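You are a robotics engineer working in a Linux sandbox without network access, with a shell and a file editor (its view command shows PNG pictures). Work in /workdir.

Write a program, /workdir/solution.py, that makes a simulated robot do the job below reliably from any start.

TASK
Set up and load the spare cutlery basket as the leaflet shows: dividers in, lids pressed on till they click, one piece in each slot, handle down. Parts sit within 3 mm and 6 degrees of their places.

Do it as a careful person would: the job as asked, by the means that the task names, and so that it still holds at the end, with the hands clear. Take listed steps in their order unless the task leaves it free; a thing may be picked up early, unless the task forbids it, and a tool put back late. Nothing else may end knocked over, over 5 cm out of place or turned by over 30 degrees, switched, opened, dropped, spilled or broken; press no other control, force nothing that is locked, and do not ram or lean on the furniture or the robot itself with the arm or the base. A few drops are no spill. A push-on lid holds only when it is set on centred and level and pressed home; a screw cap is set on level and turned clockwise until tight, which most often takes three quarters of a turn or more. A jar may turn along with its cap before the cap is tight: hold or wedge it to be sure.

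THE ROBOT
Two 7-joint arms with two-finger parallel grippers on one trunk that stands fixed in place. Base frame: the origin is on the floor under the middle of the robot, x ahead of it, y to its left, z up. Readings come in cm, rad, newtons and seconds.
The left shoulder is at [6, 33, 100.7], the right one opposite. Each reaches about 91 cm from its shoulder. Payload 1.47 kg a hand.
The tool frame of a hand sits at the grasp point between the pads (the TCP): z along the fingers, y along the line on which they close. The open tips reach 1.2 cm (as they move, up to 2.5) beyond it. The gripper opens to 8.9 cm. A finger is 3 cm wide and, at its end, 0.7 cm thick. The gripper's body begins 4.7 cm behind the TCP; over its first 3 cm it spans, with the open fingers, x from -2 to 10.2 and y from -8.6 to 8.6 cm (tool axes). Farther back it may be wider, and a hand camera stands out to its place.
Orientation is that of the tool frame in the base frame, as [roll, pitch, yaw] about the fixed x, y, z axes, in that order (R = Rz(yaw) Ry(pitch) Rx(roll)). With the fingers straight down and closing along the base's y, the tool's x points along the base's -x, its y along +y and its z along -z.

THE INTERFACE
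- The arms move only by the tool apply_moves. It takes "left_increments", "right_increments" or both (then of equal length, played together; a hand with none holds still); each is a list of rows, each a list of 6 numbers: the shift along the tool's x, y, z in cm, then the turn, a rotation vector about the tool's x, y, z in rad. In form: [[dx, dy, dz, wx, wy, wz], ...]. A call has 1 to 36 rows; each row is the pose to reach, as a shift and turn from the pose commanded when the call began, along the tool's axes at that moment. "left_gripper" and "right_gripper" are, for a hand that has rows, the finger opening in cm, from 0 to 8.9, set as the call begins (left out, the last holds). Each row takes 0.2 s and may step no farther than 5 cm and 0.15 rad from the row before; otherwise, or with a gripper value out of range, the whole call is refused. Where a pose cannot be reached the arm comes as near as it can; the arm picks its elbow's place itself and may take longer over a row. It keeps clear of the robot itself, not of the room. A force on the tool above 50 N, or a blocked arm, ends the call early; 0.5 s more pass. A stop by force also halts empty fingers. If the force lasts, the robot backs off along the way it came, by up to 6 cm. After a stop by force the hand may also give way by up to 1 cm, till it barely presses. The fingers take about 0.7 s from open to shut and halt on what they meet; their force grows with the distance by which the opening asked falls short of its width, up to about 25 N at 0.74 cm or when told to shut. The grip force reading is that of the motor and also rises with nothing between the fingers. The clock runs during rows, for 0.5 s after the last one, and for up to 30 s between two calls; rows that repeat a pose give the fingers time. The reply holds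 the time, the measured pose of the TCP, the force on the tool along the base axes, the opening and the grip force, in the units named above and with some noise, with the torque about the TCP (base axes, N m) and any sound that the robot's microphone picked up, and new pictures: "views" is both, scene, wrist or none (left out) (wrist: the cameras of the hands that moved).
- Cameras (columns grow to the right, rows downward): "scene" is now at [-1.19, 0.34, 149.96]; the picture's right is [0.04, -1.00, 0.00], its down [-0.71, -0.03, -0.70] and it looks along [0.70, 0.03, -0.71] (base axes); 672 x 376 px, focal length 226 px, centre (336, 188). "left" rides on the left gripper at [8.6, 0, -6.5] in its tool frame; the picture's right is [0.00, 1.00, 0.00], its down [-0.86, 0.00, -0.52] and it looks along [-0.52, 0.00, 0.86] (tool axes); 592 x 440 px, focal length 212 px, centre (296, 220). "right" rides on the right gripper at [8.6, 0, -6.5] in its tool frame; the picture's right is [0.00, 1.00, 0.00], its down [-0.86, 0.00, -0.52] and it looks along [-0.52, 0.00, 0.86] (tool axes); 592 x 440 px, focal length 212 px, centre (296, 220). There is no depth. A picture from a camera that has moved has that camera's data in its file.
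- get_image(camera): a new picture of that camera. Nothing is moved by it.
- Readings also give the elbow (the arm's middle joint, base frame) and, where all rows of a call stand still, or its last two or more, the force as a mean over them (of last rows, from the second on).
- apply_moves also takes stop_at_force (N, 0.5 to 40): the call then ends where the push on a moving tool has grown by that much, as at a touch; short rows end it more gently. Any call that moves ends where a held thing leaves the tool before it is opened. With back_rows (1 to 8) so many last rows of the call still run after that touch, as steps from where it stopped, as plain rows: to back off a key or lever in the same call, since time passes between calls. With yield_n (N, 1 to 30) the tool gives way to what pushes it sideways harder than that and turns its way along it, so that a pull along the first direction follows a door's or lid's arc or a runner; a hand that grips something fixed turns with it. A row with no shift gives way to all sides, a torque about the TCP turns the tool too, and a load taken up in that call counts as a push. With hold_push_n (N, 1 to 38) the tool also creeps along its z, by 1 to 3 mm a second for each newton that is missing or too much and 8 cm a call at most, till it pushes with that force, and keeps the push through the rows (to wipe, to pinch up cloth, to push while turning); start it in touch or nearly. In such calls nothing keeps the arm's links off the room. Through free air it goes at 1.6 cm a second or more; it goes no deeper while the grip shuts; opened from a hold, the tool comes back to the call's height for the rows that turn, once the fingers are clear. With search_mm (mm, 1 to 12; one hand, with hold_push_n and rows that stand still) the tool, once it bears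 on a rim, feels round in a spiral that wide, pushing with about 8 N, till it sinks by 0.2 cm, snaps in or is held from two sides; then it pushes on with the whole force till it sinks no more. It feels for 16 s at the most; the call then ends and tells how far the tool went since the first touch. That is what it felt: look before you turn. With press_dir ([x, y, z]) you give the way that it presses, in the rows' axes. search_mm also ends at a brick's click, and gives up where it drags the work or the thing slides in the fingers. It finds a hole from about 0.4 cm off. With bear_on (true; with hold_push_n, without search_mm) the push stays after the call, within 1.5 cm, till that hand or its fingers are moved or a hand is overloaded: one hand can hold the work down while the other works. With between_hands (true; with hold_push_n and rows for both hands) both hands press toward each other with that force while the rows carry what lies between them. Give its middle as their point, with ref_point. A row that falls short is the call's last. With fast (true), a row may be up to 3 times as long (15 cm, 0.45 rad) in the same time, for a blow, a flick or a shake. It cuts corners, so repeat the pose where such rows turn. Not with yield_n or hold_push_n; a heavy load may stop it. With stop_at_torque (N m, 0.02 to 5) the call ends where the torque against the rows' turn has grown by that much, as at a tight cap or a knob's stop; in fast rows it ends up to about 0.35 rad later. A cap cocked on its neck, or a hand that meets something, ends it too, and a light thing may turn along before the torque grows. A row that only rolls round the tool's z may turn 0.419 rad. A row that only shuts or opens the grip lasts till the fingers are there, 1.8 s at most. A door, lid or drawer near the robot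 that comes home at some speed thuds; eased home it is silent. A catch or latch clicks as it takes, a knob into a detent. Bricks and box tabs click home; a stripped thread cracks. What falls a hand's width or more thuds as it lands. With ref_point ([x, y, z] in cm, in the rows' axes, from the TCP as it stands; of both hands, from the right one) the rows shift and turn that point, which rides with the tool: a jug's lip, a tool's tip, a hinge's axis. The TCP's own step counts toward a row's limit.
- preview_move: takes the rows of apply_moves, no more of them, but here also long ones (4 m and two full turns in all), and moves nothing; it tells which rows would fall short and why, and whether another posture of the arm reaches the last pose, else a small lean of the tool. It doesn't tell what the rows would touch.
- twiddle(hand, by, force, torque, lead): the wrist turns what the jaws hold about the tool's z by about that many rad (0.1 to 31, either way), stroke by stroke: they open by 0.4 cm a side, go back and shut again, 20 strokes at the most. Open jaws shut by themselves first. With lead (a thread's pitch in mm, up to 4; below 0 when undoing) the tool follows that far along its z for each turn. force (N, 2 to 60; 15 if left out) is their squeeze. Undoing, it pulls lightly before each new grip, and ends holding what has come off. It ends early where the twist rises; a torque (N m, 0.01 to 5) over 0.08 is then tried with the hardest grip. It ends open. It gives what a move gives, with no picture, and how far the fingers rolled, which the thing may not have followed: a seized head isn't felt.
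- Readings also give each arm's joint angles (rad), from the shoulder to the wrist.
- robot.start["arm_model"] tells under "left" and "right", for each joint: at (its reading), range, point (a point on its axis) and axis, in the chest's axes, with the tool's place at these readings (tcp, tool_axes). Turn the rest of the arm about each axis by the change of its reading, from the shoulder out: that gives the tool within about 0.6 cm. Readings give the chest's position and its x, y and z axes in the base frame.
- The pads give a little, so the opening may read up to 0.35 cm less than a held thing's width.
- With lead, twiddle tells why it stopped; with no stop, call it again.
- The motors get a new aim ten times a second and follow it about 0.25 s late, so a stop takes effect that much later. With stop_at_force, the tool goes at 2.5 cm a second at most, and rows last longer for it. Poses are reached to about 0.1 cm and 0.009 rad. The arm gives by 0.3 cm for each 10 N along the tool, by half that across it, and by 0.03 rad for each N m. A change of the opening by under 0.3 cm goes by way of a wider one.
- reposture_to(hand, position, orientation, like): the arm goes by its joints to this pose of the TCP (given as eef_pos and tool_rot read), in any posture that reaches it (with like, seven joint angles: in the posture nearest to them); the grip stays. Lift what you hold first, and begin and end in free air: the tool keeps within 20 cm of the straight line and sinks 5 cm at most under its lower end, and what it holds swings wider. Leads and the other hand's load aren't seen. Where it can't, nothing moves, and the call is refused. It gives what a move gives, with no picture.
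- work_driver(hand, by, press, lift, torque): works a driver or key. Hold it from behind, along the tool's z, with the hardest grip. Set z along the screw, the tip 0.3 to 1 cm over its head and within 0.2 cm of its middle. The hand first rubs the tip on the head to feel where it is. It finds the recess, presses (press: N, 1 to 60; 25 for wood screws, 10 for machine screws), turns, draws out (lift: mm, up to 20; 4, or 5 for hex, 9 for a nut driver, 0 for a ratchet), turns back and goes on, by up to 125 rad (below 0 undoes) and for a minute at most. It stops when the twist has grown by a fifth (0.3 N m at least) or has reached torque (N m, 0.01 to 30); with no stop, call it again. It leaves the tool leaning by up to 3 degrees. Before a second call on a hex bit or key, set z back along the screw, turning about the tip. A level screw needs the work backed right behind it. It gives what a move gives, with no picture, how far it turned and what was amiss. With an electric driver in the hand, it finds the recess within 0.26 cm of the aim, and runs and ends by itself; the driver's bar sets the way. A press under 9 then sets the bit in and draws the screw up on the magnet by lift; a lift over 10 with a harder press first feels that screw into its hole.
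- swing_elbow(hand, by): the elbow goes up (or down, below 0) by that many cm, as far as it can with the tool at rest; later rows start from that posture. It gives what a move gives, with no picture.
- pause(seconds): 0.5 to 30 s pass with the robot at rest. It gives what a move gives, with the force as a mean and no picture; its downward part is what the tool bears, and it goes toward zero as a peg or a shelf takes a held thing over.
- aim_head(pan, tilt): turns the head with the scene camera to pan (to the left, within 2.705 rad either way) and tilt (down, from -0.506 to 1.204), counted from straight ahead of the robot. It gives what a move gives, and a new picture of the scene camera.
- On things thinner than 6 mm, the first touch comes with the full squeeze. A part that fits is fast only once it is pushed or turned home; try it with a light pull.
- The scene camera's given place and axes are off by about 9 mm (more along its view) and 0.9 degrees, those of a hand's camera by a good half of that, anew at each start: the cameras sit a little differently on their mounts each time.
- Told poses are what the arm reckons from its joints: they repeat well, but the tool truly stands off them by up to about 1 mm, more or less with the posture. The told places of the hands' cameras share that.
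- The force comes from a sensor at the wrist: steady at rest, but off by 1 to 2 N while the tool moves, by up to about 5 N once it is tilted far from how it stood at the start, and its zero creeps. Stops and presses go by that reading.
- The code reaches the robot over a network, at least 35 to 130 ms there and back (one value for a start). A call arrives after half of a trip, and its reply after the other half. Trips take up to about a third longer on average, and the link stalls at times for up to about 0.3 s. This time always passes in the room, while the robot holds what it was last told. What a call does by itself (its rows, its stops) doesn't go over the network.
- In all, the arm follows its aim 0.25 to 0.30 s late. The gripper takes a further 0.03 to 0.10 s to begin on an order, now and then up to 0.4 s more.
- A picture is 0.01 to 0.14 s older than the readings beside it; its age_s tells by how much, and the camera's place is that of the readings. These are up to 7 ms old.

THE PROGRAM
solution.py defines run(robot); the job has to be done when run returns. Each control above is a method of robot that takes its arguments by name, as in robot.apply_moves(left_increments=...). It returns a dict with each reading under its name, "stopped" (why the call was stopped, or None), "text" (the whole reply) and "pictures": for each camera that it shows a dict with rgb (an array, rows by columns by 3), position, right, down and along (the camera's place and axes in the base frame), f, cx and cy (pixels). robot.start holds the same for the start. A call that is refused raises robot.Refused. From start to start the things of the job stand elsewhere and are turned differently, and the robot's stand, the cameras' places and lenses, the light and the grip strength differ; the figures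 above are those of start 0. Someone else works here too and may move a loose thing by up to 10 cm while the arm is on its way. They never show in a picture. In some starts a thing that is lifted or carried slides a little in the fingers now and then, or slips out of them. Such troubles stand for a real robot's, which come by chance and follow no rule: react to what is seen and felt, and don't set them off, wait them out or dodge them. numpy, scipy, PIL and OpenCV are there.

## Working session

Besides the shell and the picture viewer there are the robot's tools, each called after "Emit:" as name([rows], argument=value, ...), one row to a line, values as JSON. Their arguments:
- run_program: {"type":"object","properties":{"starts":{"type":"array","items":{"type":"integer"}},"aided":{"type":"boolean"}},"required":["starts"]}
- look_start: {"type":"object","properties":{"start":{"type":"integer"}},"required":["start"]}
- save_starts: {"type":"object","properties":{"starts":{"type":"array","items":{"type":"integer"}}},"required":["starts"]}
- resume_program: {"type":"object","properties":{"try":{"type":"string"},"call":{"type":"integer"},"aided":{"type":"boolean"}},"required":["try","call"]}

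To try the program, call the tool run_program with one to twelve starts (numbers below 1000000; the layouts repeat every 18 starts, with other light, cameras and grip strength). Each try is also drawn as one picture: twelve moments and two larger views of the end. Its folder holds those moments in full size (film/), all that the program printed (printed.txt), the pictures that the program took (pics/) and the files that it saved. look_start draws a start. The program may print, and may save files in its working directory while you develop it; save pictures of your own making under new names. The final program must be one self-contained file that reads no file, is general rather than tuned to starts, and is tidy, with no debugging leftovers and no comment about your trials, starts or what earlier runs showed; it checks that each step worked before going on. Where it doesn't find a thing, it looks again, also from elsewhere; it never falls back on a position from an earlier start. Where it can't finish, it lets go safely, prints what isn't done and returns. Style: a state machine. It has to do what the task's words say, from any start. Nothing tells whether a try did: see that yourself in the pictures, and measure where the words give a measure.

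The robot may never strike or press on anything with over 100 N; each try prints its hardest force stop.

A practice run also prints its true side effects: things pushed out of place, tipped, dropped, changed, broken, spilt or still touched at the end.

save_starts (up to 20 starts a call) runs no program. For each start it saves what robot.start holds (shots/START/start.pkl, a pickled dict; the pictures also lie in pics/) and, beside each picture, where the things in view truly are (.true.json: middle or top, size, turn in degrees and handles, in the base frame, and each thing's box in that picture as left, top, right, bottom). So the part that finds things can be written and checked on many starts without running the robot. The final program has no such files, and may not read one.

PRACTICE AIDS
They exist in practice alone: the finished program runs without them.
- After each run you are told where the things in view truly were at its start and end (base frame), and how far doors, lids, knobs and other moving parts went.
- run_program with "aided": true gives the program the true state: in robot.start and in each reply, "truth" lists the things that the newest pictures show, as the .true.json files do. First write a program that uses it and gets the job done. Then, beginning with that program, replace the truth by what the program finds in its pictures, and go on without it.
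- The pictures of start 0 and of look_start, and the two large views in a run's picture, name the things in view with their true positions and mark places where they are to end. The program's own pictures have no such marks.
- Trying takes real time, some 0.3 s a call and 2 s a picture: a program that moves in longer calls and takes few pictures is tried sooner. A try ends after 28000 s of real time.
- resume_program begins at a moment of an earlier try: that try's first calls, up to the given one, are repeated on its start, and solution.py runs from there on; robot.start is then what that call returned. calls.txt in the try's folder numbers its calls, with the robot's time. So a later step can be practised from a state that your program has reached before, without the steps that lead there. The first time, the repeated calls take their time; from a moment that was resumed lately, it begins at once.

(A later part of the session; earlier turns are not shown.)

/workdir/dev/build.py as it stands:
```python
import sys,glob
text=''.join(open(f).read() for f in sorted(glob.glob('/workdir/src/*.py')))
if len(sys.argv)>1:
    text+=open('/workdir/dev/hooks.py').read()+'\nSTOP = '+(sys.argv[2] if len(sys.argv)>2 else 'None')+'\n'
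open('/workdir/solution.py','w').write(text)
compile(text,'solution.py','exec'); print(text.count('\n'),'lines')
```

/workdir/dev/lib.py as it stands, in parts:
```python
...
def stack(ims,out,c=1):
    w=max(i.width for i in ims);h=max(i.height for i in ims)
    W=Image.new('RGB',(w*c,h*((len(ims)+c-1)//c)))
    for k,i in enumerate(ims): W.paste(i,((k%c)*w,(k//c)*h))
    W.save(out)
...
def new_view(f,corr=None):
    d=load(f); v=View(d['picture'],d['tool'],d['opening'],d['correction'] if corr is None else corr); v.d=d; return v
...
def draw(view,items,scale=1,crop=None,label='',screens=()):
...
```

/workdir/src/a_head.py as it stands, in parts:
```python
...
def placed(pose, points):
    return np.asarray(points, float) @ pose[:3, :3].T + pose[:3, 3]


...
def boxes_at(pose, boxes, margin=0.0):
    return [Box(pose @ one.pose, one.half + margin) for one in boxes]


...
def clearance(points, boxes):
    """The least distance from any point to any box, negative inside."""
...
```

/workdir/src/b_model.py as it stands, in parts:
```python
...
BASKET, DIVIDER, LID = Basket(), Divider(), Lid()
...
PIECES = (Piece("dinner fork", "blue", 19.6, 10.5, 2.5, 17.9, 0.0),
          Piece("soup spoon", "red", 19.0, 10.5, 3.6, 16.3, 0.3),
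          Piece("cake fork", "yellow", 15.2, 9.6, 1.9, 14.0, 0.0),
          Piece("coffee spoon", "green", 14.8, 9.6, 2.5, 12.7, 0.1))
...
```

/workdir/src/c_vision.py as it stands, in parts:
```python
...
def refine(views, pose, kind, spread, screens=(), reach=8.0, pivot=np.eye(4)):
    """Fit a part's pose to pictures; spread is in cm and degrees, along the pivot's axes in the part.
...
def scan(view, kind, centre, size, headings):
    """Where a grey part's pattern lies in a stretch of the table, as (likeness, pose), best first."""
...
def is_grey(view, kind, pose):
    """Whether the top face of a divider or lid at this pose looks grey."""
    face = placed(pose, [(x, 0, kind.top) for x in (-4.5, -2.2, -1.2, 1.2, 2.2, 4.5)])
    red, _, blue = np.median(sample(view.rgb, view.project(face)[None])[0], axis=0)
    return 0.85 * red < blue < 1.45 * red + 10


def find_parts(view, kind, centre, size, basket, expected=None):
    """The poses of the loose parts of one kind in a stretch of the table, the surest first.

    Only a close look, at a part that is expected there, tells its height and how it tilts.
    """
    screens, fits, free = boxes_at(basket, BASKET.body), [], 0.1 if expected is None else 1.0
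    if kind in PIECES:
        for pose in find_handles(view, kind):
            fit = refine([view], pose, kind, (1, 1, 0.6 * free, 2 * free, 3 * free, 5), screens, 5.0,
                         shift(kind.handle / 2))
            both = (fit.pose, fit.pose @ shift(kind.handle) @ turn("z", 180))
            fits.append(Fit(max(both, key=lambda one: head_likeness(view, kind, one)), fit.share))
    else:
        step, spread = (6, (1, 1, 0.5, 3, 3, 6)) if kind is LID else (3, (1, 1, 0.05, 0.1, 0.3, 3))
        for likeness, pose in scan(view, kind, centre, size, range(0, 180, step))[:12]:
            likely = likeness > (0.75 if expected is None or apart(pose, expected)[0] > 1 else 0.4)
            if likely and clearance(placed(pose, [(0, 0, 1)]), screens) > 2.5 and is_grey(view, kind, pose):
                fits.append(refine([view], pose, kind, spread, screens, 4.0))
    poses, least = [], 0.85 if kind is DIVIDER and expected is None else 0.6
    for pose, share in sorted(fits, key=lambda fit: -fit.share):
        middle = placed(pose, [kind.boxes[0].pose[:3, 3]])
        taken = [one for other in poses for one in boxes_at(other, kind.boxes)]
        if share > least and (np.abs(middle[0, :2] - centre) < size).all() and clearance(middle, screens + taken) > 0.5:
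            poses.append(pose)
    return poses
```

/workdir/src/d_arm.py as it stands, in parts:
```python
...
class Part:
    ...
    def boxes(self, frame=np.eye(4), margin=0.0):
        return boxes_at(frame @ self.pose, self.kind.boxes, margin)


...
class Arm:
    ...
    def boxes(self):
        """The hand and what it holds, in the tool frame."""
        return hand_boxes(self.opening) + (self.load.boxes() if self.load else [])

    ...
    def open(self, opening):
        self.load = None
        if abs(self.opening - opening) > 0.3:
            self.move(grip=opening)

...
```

View /workdir/tmp/a.png

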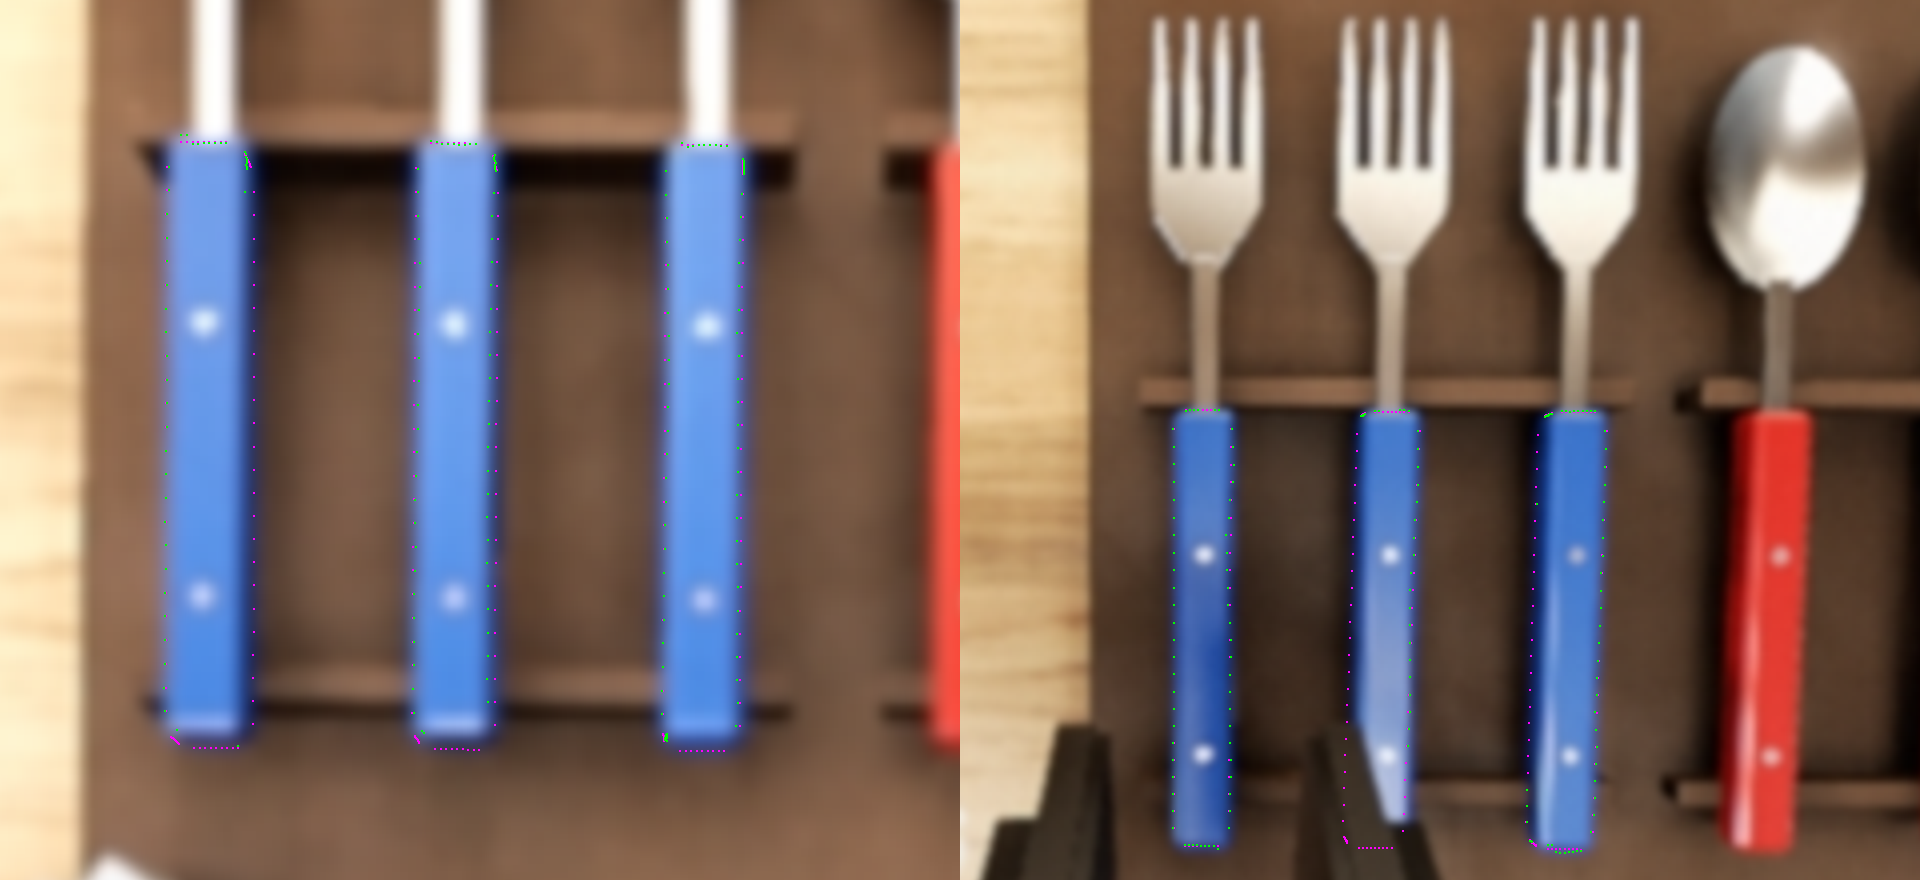

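```bash
cd /workdir && python3 - <<'EOF'
p='src/c_vision.py'; s=open(p).read()
old=s[s.index('        for likeness, pose in scan(view, kind, centre, size, range(0, 180, step))'):]
new='''        guesses = [pose for likeness, pose in scan(view, kind, centre, size, range(0, 180, step))[:12] if likeness > 0.75]
        for pose in guesses + ([] if expected is None else [expected]):
            if clearance(placed(pose, [(0, 0, 1)]), screens) > 2.5 and is_grey(view, kind, pose):
                fits.append(refine([view], pose, kind, spread, screens, 4.0))
    poses, least = [], 0.3 if kind in PIECES else 0.85 if kind is DIVIDER and expected is None else 0.6
    for pose, share in sorted(fits, key=lambda fit: -fit.share):
        middle = placed(pose, [kind.boxes[0].pose[:3, 3]])
        taken = [one for other in poses for one in boxes_at(other, kind.boxes)]
        if share > least and (np.abs(middle[0, :2] - centre) < size).all() and clearance(middle, screens + taken) > 0.5:
            poses.append(pose)
    return poses

'''
s=s.replace(old,new); open(p,'w').write(s)
EOF
python3 dev/build.py dev "lambda job,name: name=='choose' and len(job.todo)<=7"
```

```text
1440 lines
```

Emit:
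run_program(starts=[6,0,1,8], aided=true)

```text
start 6: the program ran to its end; ended at 92 s after 40 calls; force stops 0; side effects: cb divider0 is still touched; picture: runs/011_start6/film.png
truly, at the start (base frame, cm): basket divider middle [43.0, -0.3, 78.4], turned -90.0 degrees; basket divider middle [43.0, -5.5, 78.4], turned -90.0 degrees; basket divider middle [43.0, -10.7, 78.4], turned -90.0 degrees; dinner fork middle [58.3, 36.0, 76.2], turned -90.0 degrees; dinner fork middle [58.3, 31.6, 76.2], turned -90.0 degrees; dinner fork middle [58.3, 27.2, 76.2], turned -90.0 degrees; soup spoon middle [58.0, 22.4, 76.1], turned -90.0 degrees; soup spoon middle [58.0, 17.3, 76.1], turned -90.0 degrees; soup spoon middle [58.0, 12.2, 76.1], turned -90.0 degrees; cake fork middle [56.1, -23.8, 76.2], turned -90.0 degrees; cake fork middle [56.1, -28.2, 76.2], turned -90.0 degrees; cake fork middle [56.1, -32.6, 76.2], turned -90.0 degrees; coffee spoon middle [55.9, -37.1, 76.2], turned -90.0 degrees; coffee spoon middle [55.9, -41.5, 76.2], turned -90.0 degrees; coffee spoon middle [55.9, -45.9, 76.2], turned -90.0 degrees; slotted lid middle [42.8, 36.3, 75.9], turned 12.0 degrees
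truly, at the end (base frame, cm): basket divider middle [62.6, -1.6, 88.4], turned -90.0 degrees; basket divider middle [43.0, -5.5, 78.4], turned -90.0 degrees; basket divider middle [43.0, -10.7, 78.4], turned -90.0 degrees; dinner fork middle [58.3, 36.0, 76.2], turned -90.0 degrees; dinner fork middle [58.3, 31.6, 76.2], turned -90.0 degrees; dinner fork middle [58.3, 27.2, 76.2], turned -90.0 degrees; soup spoon middle [58.0, 22.4, 76.1], turned -90.0 degrees; soup spoon middle [58.0, 17.3, 76.1], turned -90.0 degrees; soup spoon middle [58.0, 12.2, 76.1], turned -90.0 degrees; cake fork middle [56.1, -23.8, 76.2], turned -90.0 degrees; cake fork middle [56.1, -28.2, 76.2], turned -90.0 degrees; cake fork middle [56.1, -32.6, 76.2], turned -90.0 degrees; coffee spoon middle [55.9, -37.1, 76.2], turned -90.0 degrees; coffee spoon middle [55.9, -41.5, 76.2], turned -90.0 degrees; coffee spoon middle [55.9, -45.9, 76.2], turned -90.0 degrees; slotted lid middle [42.8, 36.3, 75.9], turned 12.0 degrees
ee spoon [ 48.59 -36.8   76.2    0.     0.02   0.24]
     loose coffee spoon [ 48.47 -41.22  76.2    0.01   0.01  -0.03]
     loose coffee spoon [ 48.73 -45.71  76.2   -0.     0.03   0.2 ]
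     loose lid [ 53.08 -57.44  74.28   0.83   0.14  22.67]
== choose divider 1 (call 29, cpu 19, real 95)
     plan right [43.   -0.44 74.79 -0.    0.03 -0.1 ] (0, 0, False)
== pick divider 1 (call 29, cpu 20, real 96)
  30 t76 r app 1 [35.03, -42.93, 96.74] F [0.7, 0.2, 1.2] w 2.41 q [-0.6, -0.8, -0.0, 2.8, 0.6, 1.0, -1.5]
  31 t80 r rep  [42.39, -0.42, 91.18] F [0.2, 0.0, 0.5] w 2.41 q [0.7, 0.0, 0.1, 2.3, -0.3, 0.7, 1.0]
  look v0032_pick_r.pkl
     T basket divider [43.0, -0.3, 78.4] -90.0 0 [74.8, 82.1]
     T basket divider [43.0, -5.5, 78.4] -90.0 0 [74.8, 82.1]
     T basket divider [43.0, -10.7, 78.4] -90.0 0 [74.8, 82.1]
     fit divider share 1.00 moved [-0.14 -0.12  0.  ] [-0.   -0.   -0.22] at [42.87 -5.51 74.8 ] [-0.   -0.   -0.22]
     fit divider share 0.95 moved [-0.09  0.12 -0.01] [-0.   -0.04 -0.28] at [42.91 -0.32 74.78] [-0.   -0.04 -0.38]
  33 t82 r app 4 [42.25, -0.39, 85.11] F [-0.1, -0.1, 0.6] w 2.41 q [0.7, 0.1, 0.1, 2.3, -0.4, 0.6, 1.1]
  34 t85 r app 9 [42.28, -0.3, 82.14] F [0.0, 0.0, 0.7] w 2.41 q [0.8, 0.2, -0.0, 2.3, -0.4, 0.5, 1.1]
  35 t86 r app 1 [42.28, -0.29, 82.15] F [0.3, 0.0, 1.0] w 0.41 q [0.8, 0.2, -0.0, 2.3, -0.4, 0.5, 1.1]
  36 t87 r app 5 [42.2, -0.25, 88.19] F [0.1, 0.0, 0.4] w 0.41 q [0.8, 0.1, 0.0, 2.3, -0.3, 0.6, 1.0]
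== insert_divider divider 1 (call 36, cpu 21, real 112)
  37 t89 r app 3 [42.25, -0.31, 93.21] F [0.0, 0.1, 0.2] w 0.41 q [0.8, -0.0, 0.0, 2.2, -0.3, 0.8, 1.0]
  38 t91 r rep  [61.92, -1.54, 97.03] F [0.2, 0.2, 0.2] w 0.41 q [0.6, 0.4, -0.0, 1.6, -0.1, 1.0, 0.6]
  39 t92 r app 4 [61.89, -1.6, 92.08] F [0.1, -0.2, 0.4] w 0.41 q [0.6, 0.5, -0.1, 1.6, -0.2, 0.8, 0.6]
  look v0040_insert_divider_r.pkl
     T basket divider [62.6, -1.6, 88.4] -90.0 0 [84.7, 92.1]
     fit divider share 0.29 moved [-0.01 -0.36  0.  ] [ 0.    0.   -0.05] at [62.51 -1.95 84.72] [ 0.09 -0.01  0.15]
divider 1: the divider does not sit in the fingers as it should
== recover divider 1 (call 40, cpu 21, real 120)
== finish divider 1 (call 40, cpu 21, real 120)
Not done: divider 1, divider 2, divider 3, lid 1, lid 2, lid 3, lid 4, dinner fork 1, dinner fork 2, dinner fork 3, soup spoon 1, soup spoon 2, soup spoon 3, cake fork 1, cake fork 2, cake fork 3, coffee spoon 1, coffee spoon 2, coffee spoon 3
real 120.09441208839417 cpu 21.4297018

start 0: the program ran to its end; ended at 272 s after 139 calls; force stops 0; side effects: none; picture: runs/011_start0/film.png
truly, at the start (base frame, cm): basket divider middle [63.0, -0.3, 78.4], turned -90.0 degrees; basket divider middle [63.0, -5.5, 78.4], turned -90.0 degrees; basket divider middle [63.0, -10.7, 78.4], turned -90.0 degrees; dinner fork middle [78.3, 36.0, 76.2], turned -90.0 degrees; dinner fork middle [78.3, 31.6, 76.2], turned -90.0 degrees; dinner fork middle [78.3, 27.2, 76.2], turned -90.0 degrees; soup spoon middle [78.0, 22.4, 76.1], turned -90.0 degrees; soup spoon middle [78.0, 17.3, 76.1], turned -90.0 degrees; soup spoon middle [78.0, 12.2, 76.1], turned -90.0 degrees; cake fork middle [76.1, -23.8, 76.2], turned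 -90.0 degrees; cake fork middle [76.1, -28.2, 76.2], turned -90.0 degrees; cake fork middle [76.1, -32.6, 76.2], turned -90.0 degrees; coffee spoon middle [75.9, -37.1, 76.2], turned -90.0 degrees; coffee spoon middle [75.9, -41.5, 76.2], turned -90.0 degrees; coffee spoon middle [75.9, -45.9, 76.2], turned -90.0 degrees; slotted lid middle [60.2, 40.5, 75.7], turned -130.0 degrees
truly, at the end (base frame, cm): basket divider middle [79.5, -1.3, 78.8], turned -90.0 degrees; basket divider middle [79.5, -7.2, 78.8], turned -90.0 degrees; basket divider middle [79.4, -13.3, 78.8], turned -91.0 degrees; dinner fork middle [78.3, 36.0, 76.2], turned -90.0 degrees; dinner fork middle [78.3, 31.6, 76.2], turned -90.0 degrees; dinner fork middle [78.3, 27.2, 76.2], turned -90.0 degrees; soup spoon middle [78.0, 22.4, 76.1], turned -90.0 degrees; soup spoon middle [78.0, 17.3, 76.1], turned -90.0 degrees; soup spoon middle [78.0, 12.2, 76.1], turned -90.0 degrees; cake fork middle [76.1, -23.8, 76.2], turned -90.0 degrees; cake fork middle [76.1, -28.2, 76.2], turned -90.0 degrees; cake fork middle [76.1, -32.6, 76.2], turned -90.0 degrees; coffee spoon middle [75.9, -37.1, 76.2], turned -90.0 degrees; coffee spoon middle [75.9, -41.5, 76.2], turned -90.0 degrees; coffee spoon middle [75.9, -45.9, 76.2], turned -90.0 degrees; slotted lid middle [79.5, 1.7, 83.7], turned 90.0 degrees
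 app 4 [60.72, -30.38, 94.62] F [-0.3, -0.2, -0.2] w 2.8 q [-0.2, 0.3, 0.1, 1.7, 0.3, 1.2, -1.8]
  126 t247 r rep  [71.93, -10.2, 89.39] F [0.0, -0.5, 0.1] w 2.8 q [0.4, 0.6, -0.1, 1.5, -0.1, 0.7, 0.5]
  look v0127_set_lid_r.pkl
     fit lid share 0.73 moved [ 0.02 -0.06 -0.07] [-0.21  0.25  0.19] at [ 79.28 -10.36  85.6 ] [-0.3   0.25 -0.65]
     fit assembly share 0.81 moved [ 0.02 -0.04  0.02] [ 0.05 -0.01 -0.04] at [79.3  -7.38 74.82] [ 0.05 -0.01 -0.74]
  128 t249 r app 3 [71.86, -10.31, 87.62] F [-0.3, -0.9, -0.1] w 2.8 q [0.4, 0.6, -0.1, 1.5, -0.1, 0.6, 0.5]
  129 t252 r app 16 [71.92, -10.22, 86.53] F [-0.8, -0.7, 1.1] w 2.8 q [0.4, 0.7, -0.1, 1.5, -0.2, 0.6, 0.5] stopped in row 16 (right hand): the force on the tool changed by as much as was asked; the commanded pose now lies on the row's line, as far along as the tool got
  130 t253 r app 1 [71.92, -10.21, 86.52] F [-0.7, -0.8, 0.4] w 4.4 q [0.4, 0.7, -0.1, 1.5, -0.2, 0.6, 0.5] heard: snap
  131 t255 r app 4 [71.96, -10.24, 93.56] F [-0.7, -0.5, 0.2] w 4.4 q [0.4, 0.6, -0.1, 1.4, -0.1, 0.8, 0.5]
== press_lid lid 3 (call 131, cpu 35, real 374)
  look v0132_press_lid_r.pkl
     fit assembly share 0.83 moved [0.03 0.   0.02] [ 0.06 -0.01 -0.03] at [79.33 -7.38 74.82] [ 0.06 -0.01 -0.76]
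     fit lid share 0.87 moved [0.03 0.04 0.17] [ 0.07 -0.33  0.07] at [ 79.32 -10.35  82.88] [ 0.07 -0.33 -0.7 ]
  133 t257 r app 4 [79.31, -10.39, 90.22] F [-0.3, -0.7, 0.0] w 2.59 q [0.4, 0.8, -0.1, 1.3, -0.2, 0.6, 0.5]
  134 t258 r app 3 [79.42, -10.42, 87.35] F [-0.5, -0.3, 0.5] w 2.59 q [0.4, 0.8, -0.1, 1.3, -0.2, 0.5, 0.5]
  135 t263 r app 22 [79.41, -10.33, 86.57] F [-7.1, -3.3, 16.2] w 2.69 q [0.4, 0.8, -0.1, 1.3, -0.2, 0.5, 0.5]
  136 t264 r app 2 [79.43, -10.36, 86.59] F [-0.4, -1.1, 8.8] w 2.64 q [0.4, 0.8, -0.1, 1.3, -0.2, 0.5, 0.5]
  137 t268 r app 16 [79.5, -10.33, 86.53] F [-8.2, -3.5, 25.2] w 2.72 q [0.4, 0.8, -0.1, 1.3, -0.2, 0.5, 0.5]
lid 3: the lid did not click
== recover lid 3 (call 137, cpu 36, real 396)
== finish lid 3 (call 137, cpu 36, real 396)
  138 t269 r app 3 [79.28, -10.45, 89.0] F [-0.2, -0.8, 0.7] w 2.59 q [0.4, 0.8, -0.1, 1.3, -0.2, 0.6, 0.5]
  139 t272 r rep  [34.88, -44.23, 105.35] F [-0.7, -0.3, 0.3] w 2.59 q [-0.4, -0.7, -0.1, 2.4, 0.2, 1.3, -1.2]
Not done: lid 3, lid 4, dinner fork 1, dinner fork 2, dinner fork 3, soup spoon 1, soup spoon 2, soup spoon 3, cake fork 1, cake fork 2, cake fork 3, coffee spoon 1, coffee spoon 2, coffee spoon 3
real 401.096152305603 cpu 36.009552266

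start 1: the program ran to its end; ended at 126 s after 59 calls; force stops 0; side effects: cb divider1 is still touched; picture: runs/011_start1/film.png
truly, at the start (base frame, cm): basket divider middle [53.0, 4.7, 78.4], turned -90.0 degrees; basket divider middle [53.0, -0.5, 78.4], turned -90.0 degrees; basket divider middle [53.0, -5.7, 78.4], turned -90.0 degrees; dinner fork middle [68.3, 41.0, 76.2], turned -90.0 degrees; dinner fork middle [68.3, 36.6, 76.2], turned -90.0 degrees; dinner fork middle [68.3, 32.2, 76.2], turned -90.0 degrees; soup spoon middle [68.0, 27.4, 76.1], turned -90.0 degrees; soup spoon middle [68.0, 22.3, 76.1], turned -90.0 degrees; soup spoon middle [68.0, 17.2, 76.1], turned -90.0 degrees; cake fork middle [66.1, -18.8, 76.2], turned -90.0 degrees; cake fork middle [66.1, -23.2, 76.2], turned -90.0 degrees; cake fork middle [66.1, -27.6, 76.2], turned -90.0 degrees; coffee spoon middle [65.9, -32.1, 76.2], turned -90.0 degrees; coffee spoon middle [65.9, -36.5, 76.2], turned -90.0 degrees; coffee spoon middle [65.9, -40.9, 76.2], turned -90.0 degrees; slotted lid middle [50.5, 35.0, 75.9], turned 3.0 degrees
truly, at the end (base frame, cm): basket divider middle [69.3, 3.4, 78.8], turned -91.0 degrees; basket divider middle [72.8, -2.5, 88.4], turned -91.0 degrees; basket divider middle [53.0, -5.7, 78.4], turned -90.0 degrees; dinner fork middle [68.3, 41.0, 76.2], turned -90.0 degrees; dinner fork middle [68.3, 36.6, 76.2], turned -90.0 degrees; dinner fork middle [68.3, 32.2, 76.2], turned -90.0 degrees; soup spoon middle [68.0, 27.4, 76.1], turned -90.0 degrees; soup spoon middle [68.0, 22.3, 76.1], turned -90.0 degrees; soup spoon middle [68.0, 17.2, 76.1], turned -90.0 degrees; cake fork middle [66.1, -18.8,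 76.2], turned -90.0 degrees; cake fork middle [66.1, -23.2, 76.2], turned -90.0 degrees; cake fork middle [66.1, -27.6, 76.2], turned -90.0 degrees; coffee spoon middle [65.9, -32.1, 76.2], turned -90.0 degrees; coffee spoon middle [65.9, -36.5, 76.2], turned -90.0 degrees; coffee spoon middle [65.9, -40.9, 76.2], turned -90.0 degrees; slotted lid middle [50.5, 35.0, 75.9], turned 3.0 degrees
0.   -0.17 -0.67]
== choose divider 2 (call 47, cpu 22, real 146)
     plan right [52.93 -0.45 74.79  0.    0.04  0.32] (0, 0, False)
== pick divider 2 (call 47, cpu 22, real 147)
  48 t107 r app 1 [34.89, -44.28, 105.33] F [0.2, -0.3, 0.1] w 2.4 q [-0.4, -0.7, -0.1, 2.4, 0.2, 1.3, -1.2]
  49 t110 l rep  [34.88, 44.26, 105.32] F [0.3, 0.6, -0.2] w 2.4 q [-0.4, -0.7, -0.1, 2.4, 0.2, 1.3, -1.2]
  50 t113 r rep  [52.26, -0.42, 91.18] F [0.4, -0.6, 0.2] w 2.4 q [0.7, 0.2, 0.0, 2.0, -0.2, 0.7, 0.8]
  look v0051_pick_r.pkl
     T basket divider [53.0, -0.5, 78.4] -90.0 0 [74.8, 82.1]
     T basket divider [53.0, -5.7, 78.4] -90.0 0 [74.8, 82.1]
     fit divider share 0.96 moved [ 0.07 -0.2   0.  ] [-0.   -0.    0.06] at [52.85 -5.61 74.8 ] [-0.   -0.    0.06]
     fit divider share 0.98 moved [-0.09  0.   -0.02] [-0.   -0.08  0.1 ] at [52.84 -0.45 74.78] [-0.   -0.08  0.1 ]
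     fit divider share 0.98 moved [-0.09  0.01 -0.02] [-0.   -0.08 -0.21] at [52.84 -0.45 74.76] [ 0.   -0.08  0.1 ]
  52 t116 r app 4 [52.26, -0.47, 85.12] F [0.1, -0.5, -0.2] w 2.4 q [0.7, 0.3, -0.0, 2.0, -0.3, 0.6, 0.9]
  53 t118 r app 9 [52.14, -0.42, 82.15] F [0.1, -0.3, 0.1] w 2.4 q [0.7, 0.4, -0.0, 2.0, -0.3, 0.5, 0.9]
  54 t119 r app 1 [52.14, -0.41, 82.16] F [0.0, -0.4, 0.0] w 0.4 q [0.7, 0.4, -0.0, 2.0, -0.3, 0.5, 0.9]
  55 t121 r app 5 [52.24, -0.48, 88.1] F [0.0, -0.3, -0.1] w 0.4 q [0.7, 0.3, -0.0, 2.0, -0.3, 0.7, 0.8]
== insert_divider divider 2 (call 55, cpu 24, real 167)
  56 t122 r app 3 [52.24, -0.54, 93.11] F [0.2, -0.2, -0.3] w 0.4 q [0.7, 0.2, 0.0, 2.0, -0.2, 0.8, 0.8]
  57 t124 r rep  [71.99, -2.49, 97.03] F [-0.1, -0.5, -0.2] w 0.4 q [0.5, 0.8, -0.1, 1.0, -0.1, 1.2, 0.5]
  58 t126 r app 4 [72.02, -2.46, 92.12] F [0.1, -0.5, 0.1] w 0.4 q [0.5, 0.8, -0.1, 1.1, -0.1, 1.0, 0.5]
  look v0059_insert_divider_r.pkl
     T basket divider [69.3, 3.4, 78.8] -91.0 0 [75.2, 82.5]
     T basket divider [72.8, -2.5, 88.4] -91.0 0 [84.7, 92.1]
     fit divider share 0.32 moved [ 0.    0.29 -0.03] [-0.    0.02 -0.16] at [72.64 -2.19 84.71] [-0.09  0.12 -0.47]
divider 2: the divider does not sit in the fingers as it should
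== recover divider 2 (call 59, cpu 24, real 176)
== finish divider 2 (call 59, cpu 24, real 176)
Not done: divider 2, divider 3, lid 1, lid 2, lid 3, lid 4, dinner fork 1, dinner fork 2, dinner fork 3, soup spoon 1, soup spoon 2, soup spoon 3, cake fork 1, cake fork 2, cake fork 3, coffee spoon 1, coffee spoon 2, coffee spoon 3
real 176.18606066703796 cpu 24.380264404

start 8: the program ran to its end; ended at 90 s after 39 calls; force stops 0; side effects: none; picture: runs/011_start8/film.png
truly, at the start (base frame, cm): basket divider middle [48.0, -10.3, 78.4], turned -90.0 degrees; basket divider middle [48.0, -15.5, 78.4], turned -90.0 degrees; basket divider middle [48.0, -20.7, 78.4], turned -90.0 degrees; dinner fork middle [63.3, 26.0, 76.2], turned -90.0 degrees; dinner fork middle [63.3, 21.6, 76.2], turned -90.0 degrees; dinner fork middle [63.3, 17.2, 76.2], turned -90.0 degrees; soup spoon middle [63.0, 12.4, 76.1], turned -90.0 degrees; soup spoon middle [63.0, 7.3, 76.1], turned -90.0 degrees; soup spoon middle [63.0, 2.2, 76.1], turned -90.0 degrees; cake fork middle [61.1, -33.8, 76.2], turned -90.0 degrees; cake fork middle [61.1, -38.2, 76.2], turned -90.0 degrees; cake fork middle [61.1, -42.6, 76.2], turned -90.0 degrees; coffee spoon middle [60.9, -47.1, 76.2], turned -90.0 degrees; coffee spoon middle [60.9, -51.5, 76.2], turned -90.0 degrees; coffee spoon middle [60.9, -55.9, 76.2], turned -90.0 degrees; slotted lid middle [48.3, 28.3, 75.9], turned 174.0 degrees
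truly, at the end (base frame, cm): basket divider middle [47.9, -7.3, 77.0], turned -134.0 degrees; basket divider middle [48.0, -15.5, 78.4], turned -90.0 degrees; basket divider middle [48.0, -20.7, 78.4], turned -90.0 degrees; dinner fork middle [63.3, 26.0, 76.2], turned -90.0 degrees; dinner fork middle [63.3, 21.6, 76.2], turned -90.0 degrees; dinner fork middle [63.3, 17.2, 76.2], turned -90.0 degrees; soup spoon middle [63.0, 12.4, 76.1], turned -90.0 degrees; soup spoon middle [63.0, 7.3, 76.1], turned -90.0 degrees; soup spoon middle [63.0, 2.2, 76.1], turned -90.0 degrees; cake fork middle [61.1, -33.8, 76.2], turned -90.0 degrees; cake fork middle [61.1, -38.2, 76.2], turned -90.0 degrees; cake fork middle [61.1, -42.6, 76.2], turned -90.0 degrees; coffee spoon middle [60.9, -47.1, 76.2], turned -90.0 degrees; coffee spoon middle [60.9, -51.5, 76.2], turned -90.0 degrees; coffee spoon middle [60.9, -55.9, 76.2], turned -90.0 degrees; slotted lid middle [48.3, 28.3, 75.9], turned 174.0 degrees
  0.03   0.36]
     loose lid [ 45.41 -50.16  75.01  -0.21   0.21  87.18]
     loose coffee spoon [ 53.43 -51.41  76.2    0.01   0.01   0.16]
     loose coffee spoon [ 53.71 -55.89  76.2   -0.     0.02   0.26]
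== choose divider 1 (call 29, cpu 19, real 95)
     plan right [ 48.16 -10.26  74.79  -0.     0.03   0.17] (0, 0, False)
== pick divider 1 (call 29, cpu 20, real 95)
  30 t74 r app 1 [38.97, -50.65, 96.83] F [0.1, -0.2, 0.2] w 2.41 q [-0.5, -0.6, -0.1, 2.8, 0.4, 0.6, -0.9]
  31 t77 r rep  [47.5, -10.18, 91.11] F [0.1, -0.2, 0.0] w 2.41 q [0.5, -0.1, 0.1, 2.3, -0.2, 0.6, 0.7]
  look v0032_pick_r.pkl
     T basket divider [48.0, -10.3, 78.4] -90.0 0 [74.8, 82.1]
     T basket divider [48.0, -15.5, 78.4] -90.0 0 [74.8, 82.1]
     T basket divider [48.0, -20.7, 78.4] -90.0 0 [74.8, 82.1]
     fit divider share 1.00 moved [ 0.16 -0.1   0.  ] [-0.    0.    0.13] at [ 47.87 -15.46  74.8 ] [-0.    0.    0.13]
     fit divider share 0.98 moved [-0.29 -0.02 -0.02] [-0.   -0.08 -0.25] at [ 47.88 -10.28  74.77] [ 0.   -0.08 -0.08]
  33 t79 r app 3 [47.22, -10.41, 85.18] F [-0.2, -0.2, 0.1] w 2.41 q [0.5, 0.1, 0.1, 2.4, -0.3, 0.5, 0.8]
  34 t82 r app 9 [47.31, -10.28, 82.15] F [0.2, -0.2, 0.2] w 2.41 q [0.5, 0.1, 0.1, 2.4, -0.4, 0.4, 0.9]
  35 t83 r app 1 [47.31, -10.28, 82.15] F [0.2, -0.2, 0.1] w 0.41 q [0.5, 0.1, 0.1, 2.4, -0.4, 0.4, 0.9]
  36 t85 r app 6 [47.19, -10.28, 88.13] F [0.2, -0.2, 0.0] w 0.41 q [0.5, -0.0, 0.1, 2.4, -0.3, 0.6, 0.7]
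== insert_divider divider 1 (call 36, cpu 21, real 110)
  37 t86 r app 3 [47.23, -10.2, 93.17] F [0.5, -0.2, 0.1] w 0.0 q [0.5, -0.1, 0.1, 2.3, -0.2, 0.7, 0.7]
divider 1: the part slipped out of the fingers
== recover divider 1 (call 37, cpu 21, real 113)
== finish divider 1 (call 37, cpu 21, real 113)
  38 t87 r rep  [47.21, -10.21, 93.13] F [-0.1, -0.4, 0.3] w 0.0 q [0.5, -0.1, 0.1, 2.3, -0.2, 0.7, 0.7] stopped (right hand): the held thing left the tool; the commanded pose is now the measured one
divider 1: the part slipped out of the fingers
== recover divider 1 (call 38, cpu 22, real 115)
== finish divider 1 (call 38, cpu 22, real 115)
  39 t90 r rep  [34.9, -44.27, 105.35] F [0.3, -0.2, 0.2] w 0.0 q [-0.4, -0.7, -0.1, 2.4, 0.2, 1.3, -1.2]
Not done: divider 1, divider 2, divider 3, lid 1, lid 2, lid 3, lid 4, dinner fork 1, dinner fork 2, dinner fork 3, soup spoon 1, soup spoon 2, soup spoon 3, cake fork 1, cake fork 2, cake fork 3, coffee spoon 1, coffee spoon 2, coffee spoon 3
real 117.83080744743347 cpu 21.8110242
```

```bash
cd /workdir && python3 - <<'EOF'
import sys; sys.path.insert(0,'dev')
from lib import *
ims=[]
for f in ('runs/011_start6/v0040*','runs/011_start1/v0059*','runs/011_start0/v00[34]*insert_div*'):
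    v=new_view(f); ims.append(draw(v,[(v.tool@v.d['load'][2],DIVIDER)],4,(236,110,356,290),f))
stack(ims,'tmp/a.png',3)
EOF
ls runs/011_start8/film; tail -5 runs/011_start8/calls.txt
```

```text
00_0s.png
01_8s.png
02_16s.png
03_30s.png
04_38s.png
05_46s.png
06_58s.png
07_68s.png
08_74s.png
09_85s.png
10_90s.png
11_90s.png
35 82.8 s apply_moves
36 84.6 s apply_moves
37 86.3 s apply_moves
38 87.2 s reposture_to
39 90.3 s reposture_to
```

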